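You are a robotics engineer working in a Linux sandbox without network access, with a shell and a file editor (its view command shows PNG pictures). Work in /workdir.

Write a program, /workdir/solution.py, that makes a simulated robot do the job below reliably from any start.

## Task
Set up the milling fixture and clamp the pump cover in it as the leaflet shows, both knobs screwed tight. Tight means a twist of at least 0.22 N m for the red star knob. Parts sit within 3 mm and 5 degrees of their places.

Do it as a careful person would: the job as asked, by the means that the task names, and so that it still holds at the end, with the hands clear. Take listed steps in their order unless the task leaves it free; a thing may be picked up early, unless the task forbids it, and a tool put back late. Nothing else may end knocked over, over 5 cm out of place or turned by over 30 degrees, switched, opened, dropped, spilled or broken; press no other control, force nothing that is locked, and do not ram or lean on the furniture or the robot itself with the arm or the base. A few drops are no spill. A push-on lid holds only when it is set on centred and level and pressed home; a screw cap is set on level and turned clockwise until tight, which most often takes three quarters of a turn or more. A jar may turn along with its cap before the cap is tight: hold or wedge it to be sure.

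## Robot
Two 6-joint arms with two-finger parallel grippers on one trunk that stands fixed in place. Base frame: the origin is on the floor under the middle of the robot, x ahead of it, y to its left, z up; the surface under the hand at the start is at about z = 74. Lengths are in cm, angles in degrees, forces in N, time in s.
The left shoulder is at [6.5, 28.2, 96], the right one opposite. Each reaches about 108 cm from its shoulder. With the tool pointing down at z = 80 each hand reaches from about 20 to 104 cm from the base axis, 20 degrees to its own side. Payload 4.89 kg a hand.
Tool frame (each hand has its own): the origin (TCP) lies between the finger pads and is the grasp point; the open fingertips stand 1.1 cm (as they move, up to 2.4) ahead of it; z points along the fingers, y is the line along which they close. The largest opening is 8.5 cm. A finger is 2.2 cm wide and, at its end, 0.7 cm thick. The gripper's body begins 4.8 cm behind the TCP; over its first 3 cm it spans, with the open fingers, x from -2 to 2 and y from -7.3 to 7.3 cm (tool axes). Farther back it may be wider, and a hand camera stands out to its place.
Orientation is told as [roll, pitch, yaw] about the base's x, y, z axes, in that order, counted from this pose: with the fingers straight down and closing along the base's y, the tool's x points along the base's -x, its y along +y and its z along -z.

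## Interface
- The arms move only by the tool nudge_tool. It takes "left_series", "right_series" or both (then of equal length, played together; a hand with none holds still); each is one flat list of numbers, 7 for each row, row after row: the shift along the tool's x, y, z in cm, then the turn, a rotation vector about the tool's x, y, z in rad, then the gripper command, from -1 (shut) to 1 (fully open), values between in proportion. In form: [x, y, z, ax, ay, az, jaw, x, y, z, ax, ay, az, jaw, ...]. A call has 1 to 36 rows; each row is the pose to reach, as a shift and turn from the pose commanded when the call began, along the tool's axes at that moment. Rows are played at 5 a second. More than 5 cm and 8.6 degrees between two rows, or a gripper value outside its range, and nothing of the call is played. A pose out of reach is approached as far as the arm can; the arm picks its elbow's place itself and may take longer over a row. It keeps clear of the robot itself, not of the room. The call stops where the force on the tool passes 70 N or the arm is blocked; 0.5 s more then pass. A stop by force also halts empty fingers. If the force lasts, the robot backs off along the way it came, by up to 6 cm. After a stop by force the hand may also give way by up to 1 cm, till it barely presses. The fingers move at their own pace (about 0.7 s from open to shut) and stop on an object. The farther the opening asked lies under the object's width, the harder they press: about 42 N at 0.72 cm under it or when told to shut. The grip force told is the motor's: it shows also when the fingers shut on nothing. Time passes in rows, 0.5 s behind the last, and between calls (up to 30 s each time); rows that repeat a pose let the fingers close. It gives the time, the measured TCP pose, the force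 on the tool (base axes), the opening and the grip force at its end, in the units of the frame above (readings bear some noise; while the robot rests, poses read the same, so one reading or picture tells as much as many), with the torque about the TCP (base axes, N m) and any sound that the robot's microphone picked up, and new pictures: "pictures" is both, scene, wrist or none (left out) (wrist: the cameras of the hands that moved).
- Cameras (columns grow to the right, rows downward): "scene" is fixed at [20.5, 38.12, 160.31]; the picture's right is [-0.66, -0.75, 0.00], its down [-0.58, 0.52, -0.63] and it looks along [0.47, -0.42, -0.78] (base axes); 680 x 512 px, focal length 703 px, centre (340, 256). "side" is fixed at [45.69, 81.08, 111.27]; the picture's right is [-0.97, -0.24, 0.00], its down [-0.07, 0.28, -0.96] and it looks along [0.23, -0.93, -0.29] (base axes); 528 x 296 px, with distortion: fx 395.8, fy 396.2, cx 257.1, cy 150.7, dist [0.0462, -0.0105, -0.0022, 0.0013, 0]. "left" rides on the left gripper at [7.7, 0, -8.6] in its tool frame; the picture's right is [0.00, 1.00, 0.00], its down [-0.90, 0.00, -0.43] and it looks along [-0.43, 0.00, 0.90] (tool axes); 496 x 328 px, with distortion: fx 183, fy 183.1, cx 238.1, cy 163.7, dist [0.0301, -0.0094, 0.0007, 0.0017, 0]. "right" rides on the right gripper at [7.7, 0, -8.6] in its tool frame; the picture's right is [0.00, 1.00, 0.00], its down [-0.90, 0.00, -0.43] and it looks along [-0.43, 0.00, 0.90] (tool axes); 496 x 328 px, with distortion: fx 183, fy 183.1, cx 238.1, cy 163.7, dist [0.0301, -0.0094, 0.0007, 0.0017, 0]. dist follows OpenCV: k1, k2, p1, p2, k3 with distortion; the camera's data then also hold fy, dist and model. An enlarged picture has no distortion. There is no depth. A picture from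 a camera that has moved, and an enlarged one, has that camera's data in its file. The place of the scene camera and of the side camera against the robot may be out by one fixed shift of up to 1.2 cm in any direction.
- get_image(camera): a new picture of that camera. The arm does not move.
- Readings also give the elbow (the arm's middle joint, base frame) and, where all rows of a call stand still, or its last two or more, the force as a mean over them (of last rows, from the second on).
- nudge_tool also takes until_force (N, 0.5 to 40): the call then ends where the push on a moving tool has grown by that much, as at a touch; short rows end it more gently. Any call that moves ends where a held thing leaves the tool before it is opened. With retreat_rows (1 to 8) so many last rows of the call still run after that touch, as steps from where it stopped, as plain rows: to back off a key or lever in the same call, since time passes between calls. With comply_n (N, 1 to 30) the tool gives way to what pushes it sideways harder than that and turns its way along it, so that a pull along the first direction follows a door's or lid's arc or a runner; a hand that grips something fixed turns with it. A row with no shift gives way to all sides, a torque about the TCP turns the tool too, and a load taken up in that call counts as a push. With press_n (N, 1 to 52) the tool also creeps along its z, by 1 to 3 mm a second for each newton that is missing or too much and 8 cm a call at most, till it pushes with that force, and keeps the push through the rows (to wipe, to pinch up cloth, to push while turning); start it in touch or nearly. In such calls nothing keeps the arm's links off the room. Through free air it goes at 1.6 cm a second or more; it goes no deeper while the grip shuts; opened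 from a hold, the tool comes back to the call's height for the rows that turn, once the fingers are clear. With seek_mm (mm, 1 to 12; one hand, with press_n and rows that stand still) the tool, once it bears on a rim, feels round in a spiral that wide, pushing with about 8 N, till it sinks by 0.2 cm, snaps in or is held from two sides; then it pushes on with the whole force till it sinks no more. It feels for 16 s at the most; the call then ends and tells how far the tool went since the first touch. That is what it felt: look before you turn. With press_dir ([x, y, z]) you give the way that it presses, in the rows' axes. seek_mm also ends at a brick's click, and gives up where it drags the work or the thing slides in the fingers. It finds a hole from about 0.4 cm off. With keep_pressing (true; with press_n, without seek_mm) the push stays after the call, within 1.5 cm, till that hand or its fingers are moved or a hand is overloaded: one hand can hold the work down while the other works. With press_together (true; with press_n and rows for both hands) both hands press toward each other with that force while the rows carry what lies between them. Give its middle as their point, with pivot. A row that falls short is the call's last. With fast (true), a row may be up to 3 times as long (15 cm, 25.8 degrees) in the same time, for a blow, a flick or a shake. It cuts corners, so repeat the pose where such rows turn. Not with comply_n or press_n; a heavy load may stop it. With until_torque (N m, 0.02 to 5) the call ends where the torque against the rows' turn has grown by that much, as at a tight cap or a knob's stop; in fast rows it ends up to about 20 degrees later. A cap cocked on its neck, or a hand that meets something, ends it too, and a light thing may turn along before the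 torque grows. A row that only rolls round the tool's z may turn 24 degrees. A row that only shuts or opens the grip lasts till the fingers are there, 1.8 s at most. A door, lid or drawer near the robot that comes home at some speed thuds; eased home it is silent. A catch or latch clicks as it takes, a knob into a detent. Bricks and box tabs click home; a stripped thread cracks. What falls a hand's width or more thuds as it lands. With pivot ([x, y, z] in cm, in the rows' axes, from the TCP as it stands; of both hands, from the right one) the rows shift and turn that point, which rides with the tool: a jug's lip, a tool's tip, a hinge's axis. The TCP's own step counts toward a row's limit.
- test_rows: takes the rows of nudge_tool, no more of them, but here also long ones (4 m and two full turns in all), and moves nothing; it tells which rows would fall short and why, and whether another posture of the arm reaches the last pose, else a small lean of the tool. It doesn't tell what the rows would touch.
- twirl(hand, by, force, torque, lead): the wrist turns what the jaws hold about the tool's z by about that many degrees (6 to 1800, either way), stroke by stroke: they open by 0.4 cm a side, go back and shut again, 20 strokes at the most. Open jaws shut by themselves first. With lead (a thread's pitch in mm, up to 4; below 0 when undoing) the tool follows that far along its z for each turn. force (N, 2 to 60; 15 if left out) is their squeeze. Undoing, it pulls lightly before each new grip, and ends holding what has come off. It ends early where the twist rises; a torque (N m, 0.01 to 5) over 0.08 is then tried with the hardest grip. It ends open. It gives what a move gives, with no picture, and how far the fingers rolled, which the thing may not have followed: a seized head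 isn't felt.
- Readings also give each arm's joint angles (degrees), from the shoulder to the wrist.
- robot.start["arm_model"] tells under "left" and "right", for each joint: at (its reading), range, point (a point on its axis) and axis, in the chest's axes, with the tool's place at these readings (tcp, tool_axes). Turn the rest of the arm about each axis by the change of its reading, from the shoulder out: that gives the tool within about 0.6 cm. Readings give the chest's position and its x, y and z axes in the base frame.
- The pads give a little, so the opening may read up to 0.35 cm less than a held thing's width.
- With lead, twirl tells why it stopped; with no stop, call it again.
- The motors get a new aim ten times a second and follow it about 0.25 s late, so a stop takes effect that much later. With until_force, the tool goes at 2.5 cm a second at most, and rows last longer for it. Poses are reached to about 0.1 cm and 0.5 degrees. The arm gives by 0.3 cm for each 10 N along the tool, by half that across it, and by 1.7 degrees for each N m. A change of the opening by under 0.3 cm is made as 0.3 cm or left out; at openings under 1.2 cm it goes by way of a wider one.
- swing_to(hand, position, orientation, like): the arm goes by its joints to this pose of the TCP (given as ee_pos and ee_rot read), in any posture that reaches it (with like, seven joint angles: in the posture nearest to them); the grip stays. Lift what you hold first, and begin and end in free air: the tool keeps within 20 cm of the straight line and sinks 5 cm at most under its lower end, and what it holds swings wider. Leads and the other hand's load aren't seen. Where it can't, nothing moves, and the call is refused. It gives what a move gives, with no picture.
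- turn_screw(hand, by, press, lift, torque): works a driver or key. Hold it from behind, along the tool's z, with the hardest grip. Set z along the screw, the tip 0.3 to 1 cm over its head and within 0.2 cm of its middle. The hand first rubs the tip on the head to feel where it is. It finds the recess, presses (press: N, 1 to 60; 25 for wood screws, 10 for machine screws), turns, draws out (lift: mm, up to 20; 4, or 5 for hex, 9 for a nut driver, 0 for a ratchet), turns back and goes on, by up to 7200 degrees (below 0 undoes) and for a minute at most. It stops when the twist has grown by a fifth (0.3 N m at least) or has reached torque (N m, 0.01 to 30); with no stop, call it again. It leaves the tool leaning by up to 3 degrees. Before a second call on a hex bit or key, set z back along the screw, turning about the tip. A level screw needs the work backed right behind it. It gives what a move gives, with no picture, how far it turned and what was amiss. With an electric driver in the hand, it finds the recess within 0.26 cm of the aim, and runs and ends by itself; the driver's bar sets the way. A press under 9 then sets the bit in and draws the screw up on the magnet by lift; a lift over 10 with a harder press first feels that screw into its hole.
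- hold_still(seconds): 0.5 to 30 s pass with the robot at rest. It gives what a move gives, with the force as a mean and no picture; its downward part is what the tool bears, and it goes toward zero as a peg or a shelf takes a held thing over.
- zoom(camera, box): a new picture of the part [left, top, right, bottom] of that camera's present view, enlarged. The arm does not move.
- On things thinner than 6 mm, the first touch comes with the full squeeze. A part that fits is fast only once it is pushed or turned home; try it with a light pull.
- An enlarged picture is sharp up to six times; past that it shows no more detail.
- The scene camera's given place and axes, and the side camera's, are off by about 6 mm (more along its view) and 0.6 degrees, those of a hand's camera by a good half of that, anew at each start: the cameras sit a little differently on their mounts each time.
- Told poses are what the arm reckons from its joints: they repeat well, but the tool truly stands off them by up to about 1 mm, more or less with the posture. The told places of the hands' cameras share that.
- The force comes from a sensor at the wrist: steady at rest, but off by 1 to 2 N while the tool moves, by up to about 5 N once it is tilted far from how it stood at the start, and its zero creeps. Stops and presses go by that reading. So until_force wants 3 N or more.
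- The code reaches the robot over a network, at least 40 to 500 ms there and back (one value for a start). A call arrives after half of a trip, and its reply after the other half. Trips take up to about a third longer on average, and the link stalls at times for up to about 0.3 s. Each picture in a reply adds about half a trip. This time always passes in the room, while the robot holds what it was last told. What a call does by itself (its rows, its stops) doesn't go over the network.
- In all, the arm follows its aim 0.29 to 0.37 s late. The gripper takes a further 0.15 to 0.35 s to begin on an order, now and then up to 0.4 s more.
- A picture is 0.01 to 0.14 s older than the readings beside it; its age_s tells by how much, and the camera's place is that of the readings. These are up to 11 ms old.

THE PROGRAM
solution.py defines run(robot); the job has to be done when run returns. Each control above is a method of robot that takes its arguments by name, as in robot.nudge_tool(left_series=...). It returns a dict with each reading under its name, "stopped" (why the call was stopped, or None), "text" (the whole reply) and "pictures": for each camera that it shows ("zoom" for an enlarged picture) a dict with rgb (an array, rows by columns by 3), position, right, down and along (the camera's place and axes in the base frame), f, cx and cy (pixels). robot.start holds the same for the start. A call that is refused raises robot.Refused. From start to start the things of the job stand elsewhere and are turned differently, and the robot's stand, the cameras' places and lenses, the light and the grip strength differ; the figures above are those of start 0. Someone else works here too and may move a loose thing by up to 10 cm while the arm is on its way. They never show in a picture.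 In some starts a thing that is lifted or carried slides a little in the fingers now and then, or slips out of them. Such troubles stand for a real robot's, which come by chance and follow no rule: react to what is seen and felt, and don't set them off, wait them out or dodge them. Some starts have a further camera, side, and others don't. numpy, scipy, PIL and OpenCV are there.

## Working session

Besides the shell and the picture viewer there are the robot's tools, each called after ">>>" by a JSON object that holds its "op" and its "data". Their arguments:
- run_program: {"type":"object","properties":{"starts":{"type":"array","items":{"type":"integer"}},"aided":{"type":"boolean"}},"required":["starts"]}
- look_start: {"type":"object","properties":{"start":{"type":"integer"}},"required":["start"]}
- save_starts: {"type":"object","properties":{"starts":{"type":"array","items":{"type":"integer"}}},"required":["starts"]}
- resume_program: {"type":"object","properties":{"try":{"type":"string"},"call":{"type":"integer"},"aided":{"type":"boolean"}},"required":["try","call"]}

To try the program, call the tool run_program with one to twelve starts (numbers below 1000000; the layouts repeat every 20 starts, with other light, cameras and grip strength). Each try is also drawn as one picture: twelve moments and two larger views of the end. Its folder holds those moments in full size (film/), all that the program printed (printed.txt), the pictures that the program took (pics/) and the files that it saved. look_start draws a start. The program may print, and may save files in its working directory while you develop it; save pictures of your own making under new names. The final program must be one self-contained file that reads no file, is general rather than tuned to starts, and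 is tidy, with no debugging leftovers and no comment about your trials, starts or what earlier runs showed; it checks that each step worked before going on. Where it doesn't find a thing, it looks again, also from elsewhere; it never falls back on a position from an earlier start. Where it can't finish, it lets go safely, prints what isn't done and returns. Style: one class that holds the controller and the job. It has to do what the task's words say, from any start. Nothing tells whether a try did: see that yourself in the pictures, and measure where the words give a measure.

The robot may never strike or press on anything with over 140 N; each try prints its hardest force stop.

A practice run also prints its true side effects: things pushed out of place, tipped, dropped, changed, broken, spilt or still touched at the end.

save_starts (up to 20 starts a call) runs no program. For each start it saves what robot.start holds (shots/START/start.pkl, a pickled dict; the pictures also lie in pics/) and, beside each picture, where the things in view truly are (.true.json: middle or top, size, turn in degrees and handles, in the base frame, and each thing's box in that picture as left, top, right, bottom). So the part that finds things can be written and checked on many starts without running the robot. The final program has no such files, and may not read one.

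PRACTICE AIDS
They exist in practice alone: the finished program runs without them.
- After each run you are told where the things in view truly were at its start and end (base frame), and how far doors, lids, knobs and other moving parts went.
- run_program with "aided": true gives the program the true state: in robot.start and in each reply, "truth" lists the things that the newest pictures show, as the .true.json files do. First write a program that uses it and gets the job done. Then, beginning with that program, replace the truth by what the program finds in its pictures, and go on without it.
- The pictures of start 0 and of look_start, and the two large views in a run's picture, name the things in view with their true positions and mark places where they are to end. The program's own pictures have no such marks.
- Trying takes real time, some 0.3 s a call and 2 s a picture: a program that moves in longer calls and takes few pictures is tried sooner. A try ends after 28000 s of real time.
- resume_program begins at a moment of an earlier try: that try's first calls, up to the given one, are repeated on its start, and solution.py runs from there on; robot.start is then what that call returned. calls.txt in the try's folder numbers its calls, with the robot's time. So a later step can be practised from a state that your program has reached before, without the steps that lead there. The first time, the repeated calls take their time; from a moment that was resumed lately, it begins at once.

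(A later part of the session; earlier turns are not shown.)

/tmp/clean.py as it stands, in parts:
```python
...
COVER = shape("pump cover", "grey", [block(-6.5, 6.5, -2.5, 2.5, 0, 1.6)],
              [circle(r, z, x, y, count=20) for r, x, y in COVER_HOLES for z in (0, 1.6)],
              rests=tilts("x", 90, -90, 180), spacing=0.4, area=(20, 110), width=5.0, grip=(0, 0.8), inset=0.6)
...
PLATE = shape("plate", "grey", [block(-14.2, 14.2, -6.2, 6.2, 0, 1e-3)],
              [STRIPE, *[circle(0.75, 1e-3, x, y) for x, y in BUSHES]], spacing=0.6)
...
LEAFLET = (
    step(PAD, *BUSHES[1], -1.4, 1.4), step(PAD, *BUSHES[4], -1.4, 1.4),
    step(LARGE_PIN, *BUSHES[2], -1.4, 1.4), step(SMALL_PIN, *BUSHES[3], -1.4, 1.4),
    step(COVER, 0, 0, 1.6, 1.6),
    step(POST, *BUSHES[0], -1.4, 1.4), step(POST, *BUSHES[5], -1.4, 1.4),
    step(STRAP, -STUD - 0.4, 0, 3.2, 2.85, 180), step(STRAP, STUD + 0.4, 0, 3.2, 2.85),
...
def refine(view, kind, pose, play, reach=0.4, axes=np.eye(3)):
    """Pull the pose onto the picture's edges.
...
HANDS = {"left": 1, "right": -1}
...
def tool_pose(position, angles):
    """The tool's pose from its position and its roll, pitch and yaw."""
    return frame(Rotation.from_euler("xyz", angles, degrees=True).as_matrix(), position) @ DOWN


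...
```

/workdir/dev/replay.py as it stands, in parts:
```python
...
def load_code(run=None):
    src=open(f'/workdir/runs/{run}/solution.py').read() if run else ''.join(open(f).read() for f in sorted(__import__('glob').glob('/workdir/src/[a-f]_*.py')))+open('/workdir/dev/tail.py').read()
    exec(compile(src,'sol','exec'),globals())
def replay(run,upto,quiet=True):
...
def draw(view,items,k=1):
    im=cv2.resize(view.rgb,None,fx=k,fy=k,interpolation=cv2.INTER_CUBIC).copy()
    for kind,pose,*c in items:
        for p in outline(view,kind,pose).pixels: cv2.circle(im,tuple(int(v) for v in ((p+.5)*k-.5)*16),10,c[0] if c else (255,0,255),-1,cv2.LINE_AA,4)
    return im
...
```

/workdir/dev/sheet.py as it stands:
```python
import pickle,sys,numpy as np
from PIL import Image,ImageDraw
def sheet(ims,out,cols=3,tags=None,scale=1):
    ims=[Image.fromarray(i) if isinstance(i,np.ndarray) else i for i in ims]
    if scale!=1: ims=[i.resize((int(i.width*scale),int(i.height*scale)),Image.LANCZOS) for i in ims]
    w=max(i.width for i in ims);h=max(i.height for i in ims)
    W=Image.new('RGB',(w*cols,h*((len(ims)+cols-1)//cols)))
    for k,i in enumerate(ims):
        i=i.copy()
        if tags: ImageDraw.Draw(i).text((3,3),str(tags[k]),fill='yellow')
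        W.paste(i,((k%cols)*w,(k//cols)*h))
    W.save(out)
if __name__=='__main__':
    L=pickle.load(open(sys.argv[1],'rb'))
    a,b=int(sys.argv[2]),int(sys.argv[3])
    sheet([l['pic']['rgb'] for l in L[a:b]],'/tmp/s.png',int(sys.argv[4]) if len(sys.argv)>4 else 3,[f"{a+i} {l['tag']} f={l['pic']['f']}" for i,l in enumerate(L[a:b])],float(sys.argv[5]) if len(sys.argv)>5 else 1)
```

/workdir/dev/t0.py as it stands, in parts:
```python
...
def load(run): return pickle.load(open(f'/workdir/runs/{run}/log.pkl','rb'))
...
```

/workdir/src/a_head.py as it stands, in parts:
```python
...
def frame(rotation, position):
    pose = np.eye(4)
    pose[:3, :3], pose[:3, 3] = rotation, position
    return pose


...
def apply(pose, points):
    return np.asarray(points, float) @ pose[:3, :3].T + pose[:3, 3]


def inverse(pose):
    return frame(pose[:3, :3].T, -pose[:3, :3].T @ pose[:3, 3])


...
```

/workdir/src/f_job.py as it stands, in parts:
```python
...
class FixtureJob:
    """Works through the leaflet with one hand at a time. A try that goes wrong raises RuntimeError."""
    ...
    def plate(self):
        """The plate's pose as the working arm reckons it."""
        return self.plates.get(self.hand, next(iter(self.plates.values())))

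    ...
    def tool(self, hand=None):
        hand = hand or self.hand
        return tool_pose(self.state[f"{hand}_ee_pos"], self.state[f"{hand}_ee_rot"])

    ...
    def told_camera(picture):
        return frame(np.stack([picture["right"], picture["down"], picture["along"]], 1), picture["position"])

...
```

```bash
cd /workdir; cat > /tmp/i4.py <<'E'
exec(open('/workdir/dev/replay.py').read()); RUN=sys.argv[1]; load_code(RUN)
CV={}
of=fit_camera
def fit_camera(views,plate):
    r=of(views,plate); CV[len(CV)]=([(SimpleNamespace(rgb=v.rgb,image=v.image,camera=v.camera,f=v.f,centre=v.centre,tool=v.tool,blockers=v.blockers),p) for v,p in views],r)
    if len(CV)==2: pickle.dump(CV,open(f'/tmp/cv_{RUN}.pkl','wb')); raise SystemExit
    return r
replay(RUN,1000)
E
export OMP_NUM_THREADS=1; for s in 2 3 4 7 9 10 11 15; do echo 012_start$s; done | xargs -P2 -n1 python3 /tmp/i4.py 2>&1 | grep .
cat > /tmp/i5.py <<'E'
exec(open('/workdir/dev/replay.py').read()); load_code(); import glob,copy
for f in sorted(glob.glob('/tmp/ins_*.pkl')):
    O=pickle.load(open(f,'rb')); CV=pickle.load(open(f.replace('ins_','cv_'),'rb'))
    for i,hand in enumerate(HANDS):
        views,(E,plate,mis)=CV[i]; os_=[o for o in O if o['hand']==hand and LEAFLET[o['k']].kind is not COVER]
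        if not os_: continue
        # per-view free residual
        per=[]
        for v,p in views:
            w=copy.copy(v); w.camera=v.camera@E
            q=refine(w,PLATE,plate,(.3,.3,.3,1,1,1),.2); d=inverse(v.tool)[:3,:3]
            per.append(np.r_[d@(q[:3,3]-plate[:3,3]),d@np.degrees(Rotation.from_matrix(q[:3,:3]@plate[:3,:3].T).as_rotvec())])
        ex=[]
        for o in os_:
            v=copy.copy(o['view']); v.blockers=v.blockers+o['more']; p=refine(v,PLATE,plate,(.3,.3,.1,.3,.3,.3),.3)
            v.camera=v.camera@inverse(E); ex.append((v,E0:=v.camera@inverse(v.camera@E)@p))
        E2,plate2,m2=fit_camera(views+ex,plate)
        h1=np.mean([o['hold'][:3,3] for o in os_],0)
        h2=np.mean([(inverse(o['view'].tool)@o['view'].camera@inverse(E)@E2@inverse(o['view'].camera)@o['view'].tool@o['hold'])[:3,3] for o in os_],0)
        print(f[9:-4],hand,len(os_),'mis',round(mis,2),round(m2,2),'hold',h1,h2,'drot',np.degrees(Rotation.from_matrix(E2[:3,:3]@E[:3,:3].T).as_rotvec()),'per-view mean',np.mean(per,0))
        if 'start15' in f and hand=='right' or 'start11' in f: print(np.array(per))
E
python3 /tmp/i5.py
```

```text
012_start10 left 5 mis 0.14 0.18 hold [-0.03  0.03  4.21] [-0.04  0.01  4.2 ] drot [0.06 0.11 0.  ] per-view mean [ 0.    0.01 -0.    0.07 -0.04  0.02]
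012_start10 right 1 mis 0.13 0.13 hold [-0.05 -0.07  4.  ] [-0.05 -0.09  4.01] drot [-0.04  0.05  0.02] per-view mean [ 0.    0.   -0.01  0.01 -0.03  0.01]
012_start11 left 6 mis 0.19 0.23 hold [-0.06  0.11  4.12] [-0.07  0.08  4.11] drot [0.04 0.14 0.03] per-view mean [ 0.01 -0.   -0.01  0.02 -0.06 -0.01]
[[ 0.01 -0.01  0.02 -0.08 -0.07 -0.02]
 [ 0.01  0.02 -0.02  0.   -0.04  0.02]
 [ 0.04 -0.   -0.05  0.03 -0.13 -0.01]
 [ 0.   -0.01 -0.02 -0.09 -0.36 -0.06]
 [ 0.01 -0.01 -0.02  0.14  0.22  0.04]
 [ 0.02  0.01  0.    0.18  0.06 -0.  ]
 [-0.02 -0.01  0.03 -0.05 -0.1  -0.  ]]
012_start15 left 4 mis 0.16 0.17 hold [-0.01  0.    3.96] [-0.01 -0.01  3.97] drot [-0.06  0.03  0.02] per-view mean [ 0.   -0.   -0.01 -0.03 -0.02 -0.01]
012_start15 right 2 mis 0.08 0.13 hold [0.05 0.15 4.  ] [0.11 0.06 4.04] drot [-0.58  0.3  -0.03] per-view mean [-0.    0.04 -0.01 -0.01  0.02  0.06]
[[-0.   -0.   -0.    0.03 -0.   -0.05]
 [ 0.   -0.   -0.    0.    0.01 -0.02]
 [-0.    0.    0.   -0.    0.02 -0.06]
 [-0.    0.13 -0.04 -0.04  0.07  0.24]
 [-0.    0.08 -0.02 -0.03  0.06  0.21]
 [ 0.    0.    0.    0.    0.    0.  ]]
012_start2 left 5 mis 0.16 0.17 hold [-0.03  0.07  4.25] [-0.04  0.05  4.24] drot [0.03 0.11 0.05] per-view mean [ 0.01  0.   -0.01  0.03  0.03  0.01]
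012_start2 right 1 mis 0.2 0.22 hold [-0.19  0.03  4.02] [-0.2   0.02  4.01] drot [0.07 0.04 0.01] per-view mean [ 0.01 -0.   -0.02 -0.04 -0.09 -0.  ]
012_start3 left 5 mis 0.2 0.21 hold [-0.1   0.07  4.12] [-0.11  0.07  4.11] drot [ 0.04 -0.01 -0.06] per-view mean [ 0.01 -0.   -0.01 -0.02 -0.04 -0.  ]
012_start3 right 1 mis 0.14 0.14 hold [-0.11 -0.09  4.47] [-0.1  -0.09  4.48] drot [-0.07  0.02  0.  ] per-view mean [ 0.01 -0.   -0.01 -0.02 -0.06  0.01]
012_start4 left 6 mis 0.15 0.2 hold [-0.04  0.05  4.16] [-0.04  0.03  4.17] drot [-0.02  0.12 -0.02] per-view mean [ 0.01  0.   -0.02  0.09 -0.    0.01]
012_start7 left 6 mis 0.16 0.17 hold [-0.04  0.05  4.16] [-0.04  0.03  4.17] drot [-0.05  0.06  0.02] per-view mean [ 0.   -0.   -0.01 -0.05 -0.   -0.01]
012_start9 left 5 mis 0.29 0.28 hold [-0.05  0.09  4.11] [-0.04  0.07  4.12] drot [-0.1   0.08  0.07] per-view mean [ 0.01  0.   -0.04  0.08 -0.09  0.03]
012_start9 right 1 mis 0.13 0.13 hold [-0.49 -0.03  4.13] [-0.49 -0.04  4.13] drot [-0.03  0.02  0.01] per-view mean [-0.   -0.01  0.   -0.   -0.03 -0.01]
```

```bash
cd /workdir; cat > /tmp/i6.py <<'E'
exec(open('/workdir/dev/replay.py').read()); load_code()
for n in (11,9,10,15,4):
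    tape=pickle.load(open(f'/workdir/runs/012_start{n}/tape.pkl','rb'))
    st=tape[0][2]; M={h:[] for h in HANDS}; last=st
    def m(pic,r,h):
        X=inverse(tool_pose(r[h+'_ee_pos'],r[h+'_ee_rot']))@FixtureJob.told_camera(pic); return X
    M0={h:m(st['pictures'][h],st,h) for h in HANDS}
    for nm,kw,r in tape[1:]:
        if nm=='nudge_tool': last=r
        if nm=='zoom':
            h=kw['camera']; D=m(r['pictures']['zoom'],last,h)@inverse(M0[h]); M[h].append(np.r_[apply(D,(0,0,4))-(0,0,4),np.degrees(Rotation.from_matrix(D[:3,:3]).as_rotvec())])
    for h in HANDS: print(n,h,M0[h][:3,3],np.mean(M[h],0),np.std(M[h],0),len(M[h]))
CV=pickle.load(open('/tmp/cv_012_start15.pkl','rb')); views,(E,plate,_)=CV[1]
sheet([draw(v,[(PLATE,p)]) for v,p in views],'/tmp/s.png',3)
E
python3 /tmp/i6.py
```

```text
11 left [ 7.63  0.06 -8.64] [ 0.03 -0.05  0.02  0.04 -0.02 -0.03] [0.04 0.04 0.02 0.06 0.07 0.04] 65
11 right [ 7.65 -0.09 -8.7 ] [ 0.01  0.04  0.    0.05 -0.05  0.03] [0.03 0.02 0.02 0.06 0.08 0.03] 43
9 left [ 7.7   0.07 -8.58] [-0.   -0.04 -0.03 -0.03  0.01  0.03] [0.03 0.03 0.02 0.03 0.04 0.04] 53
9 right [ 7.61 -0.03 -8.69] [ 0.03  0.02  0.01 -0.04 -0.01  0.02] [0.03 0.04 0.02 0.04 0.03 0.03] 56
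10 left [ 7.61  0.03 -8.63] [ 0.04  0.    0.01 -0.04 -0.01 -0.05] [0.03 0.04 0.02 0.04 0.04 0.03] 48
10 right [ 7.72 -0.08 -8.67] [-0.02  0.03 -0.04 -0.01  0.04 -0.01] [0.06 0.05 0.01 0.04 0.04 0.03] 54
15 left [ 7.73 -0.   -8.61] [-0.   -0.   -0.01 -0.04 -0.    0.03] [0.02 0.03 0.02 0.05 0.04 0.03] 45
15 right [ 7.64  0.06 -8.7 ] [ 0.01 -0.02 -0.01 -0.04  0.02 -0.02] [0.04 0.06 0.02 0.04 0.05 0.03] 66
4 left [ 7.77 -0.02 -8.66] [-0.04 -0.01  0.04  0.09  0.05  0.04] [0.03 0.05 0.02 0.06 0.06 0.03] 44
4 right [ 7.62  0.05 -8.69] [ 0.03 -0.02 -0.02  0.03 -0.01 -0.01] [0.05 0.06 0.02 0.05 0.07 0.03] 50
```

View /tmp/s.png

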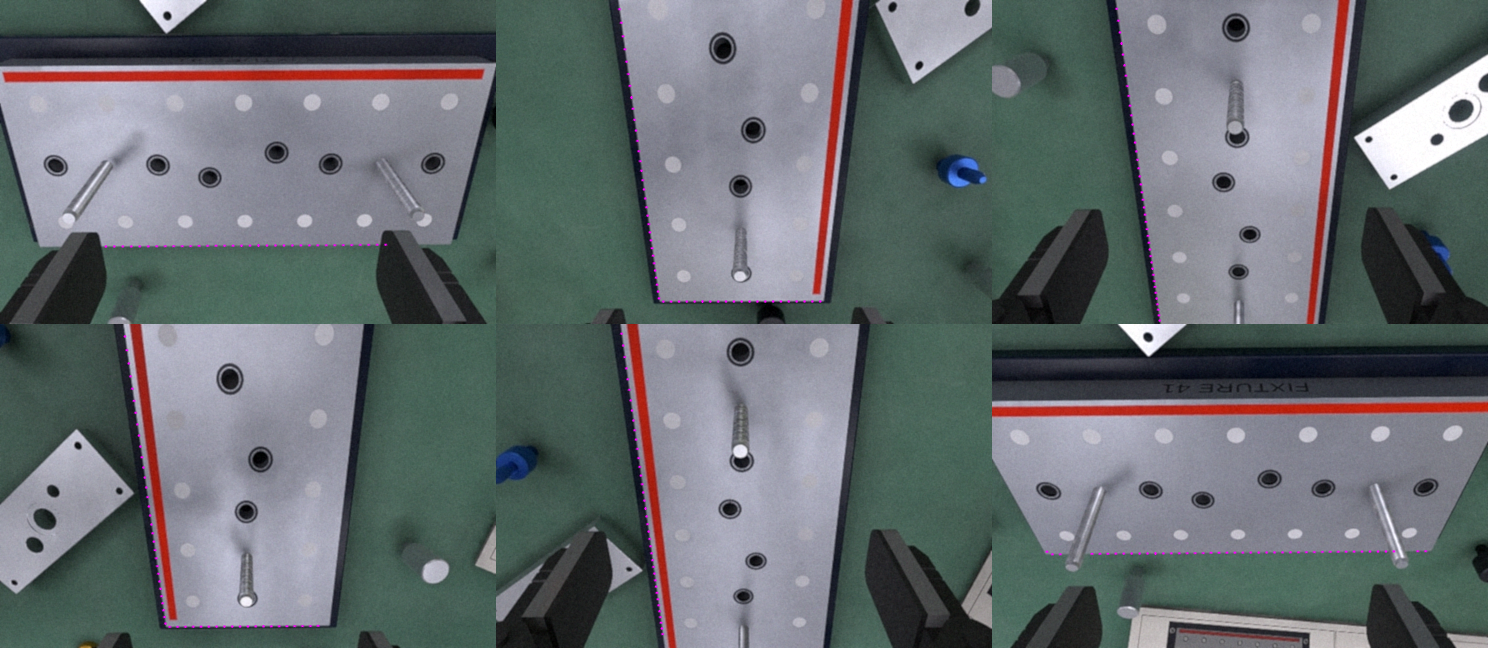

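```bash
cd /workdir; cat > /tmp/i7.py <<'E'
exec(open('/workdir/dev/replay.py').read()); load_code()
for n in (11,9,15):
    tape=pickle.load(open(f'/workdir/runs/012_start{n}/tape.pkl','rb'))
    st=tape[0][2]; last=st; Ms={h:[] for h in HANDS}
    for nm,kw,r in tape[1:]:
        if nm=='nudge_tool': last=r
        if nm=='zoom':
            h=kw['camera']; Ms[h].append(inverse(tool_pose(last[h+'_ee_pos'],last[h+'_ee_rot']))@FixtureJob.told_camera(r['pictures']['zoom']))
    M={h:frame(Rotation.from_matrix(np.array(Ms[h])[:,:3,:3]).mean().as_matrix(),np.mean(Ms[h],0)[:3,3]) for h in HANDS}
    print(n,{h:(M[h][:3,3].round(3)) for h in HANDS})
    C={h:None for h in HANDS}; D=[];D2=[]; seg=[]
    for nm,kw,r in tape[1:]:
        if nm=='nudge_tool':
            h='left' if 'left_series' in kw else 'right'; row=kw[h+'_series'][-7:]; last=r
            if r['stopped'] or 'press_n' in kw: C[h]=None
            elif C[h] is not None: C[h]=C[h]@frame(Rotation.from_rotvec(row[3:6]).as_matrix(),row[:3])
        if nm=='zoom':
            h=kw['camera']; T=FixtureJob.told_camera(r['pictures']['zoom'])@inverse(M[h]); Rd=tool_pose(last[h+'_ee_pos'],last[h+'_ee_rot'])
            D2.append((T-Rd)[:3,3])
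            if C[h] is not None:
                d=np.r_[(T-C[h])[:3,3],np.degrees(Rotation.from_matrix((T@inverse(C[h]))[:3,:3]).as_rotvec())]
                if np.abs(d).max()>1e-6: D.append(d)
            C[h]=T
    D=np.array(D); print('  pic-to-pic vs commanded: median abs',np.median(np.abs(D),0).round(3),'p90',np.percentile(np.abs(D),90,axis=0).round(3),' reading-pic sd',np.std(D2,0).round(3))
E
python3 /tmp/i7.py
```

```text
11 {'left': array([ 7.66,  0.02, -8.62]), 'right': array([ 7.68, -0.04, -8.69])}
  pic-to-pic vs commanded: median abs [0.04 0.03 0.03 0.05 0.07 0.06] p90 [0.11 0.08 0.08 0.21 0.29 0.25]  reading-pic sd [0.03 0.04 0.02]
9 {'left': array([ 7.7 ,  0.03, -8.62]), 'right': array([ 7.65, -0.01, -8.68])}
  pic-to-pic vs commanded: median abs [0.03 0.03 0.02 0.04 0.07 0.07] p90 [0.08 0.09 0.09 0.26 0.23 0.34]  reading-pic sd [0.04 0.03 0.01]
15 {'left': array([ 7.73, -0.01, -8.62]), 'right': array([ 7.64,  0.03, -8.71])}
  pic-to-pic vs commanded: median abs [0.03 0.03 0.02 0.06 0.07 0.07] p90 [0.09 0.1  0.09 0.27 0.23 0.3 ]  reading-pic sd [0.04 0.03 0.02]
```

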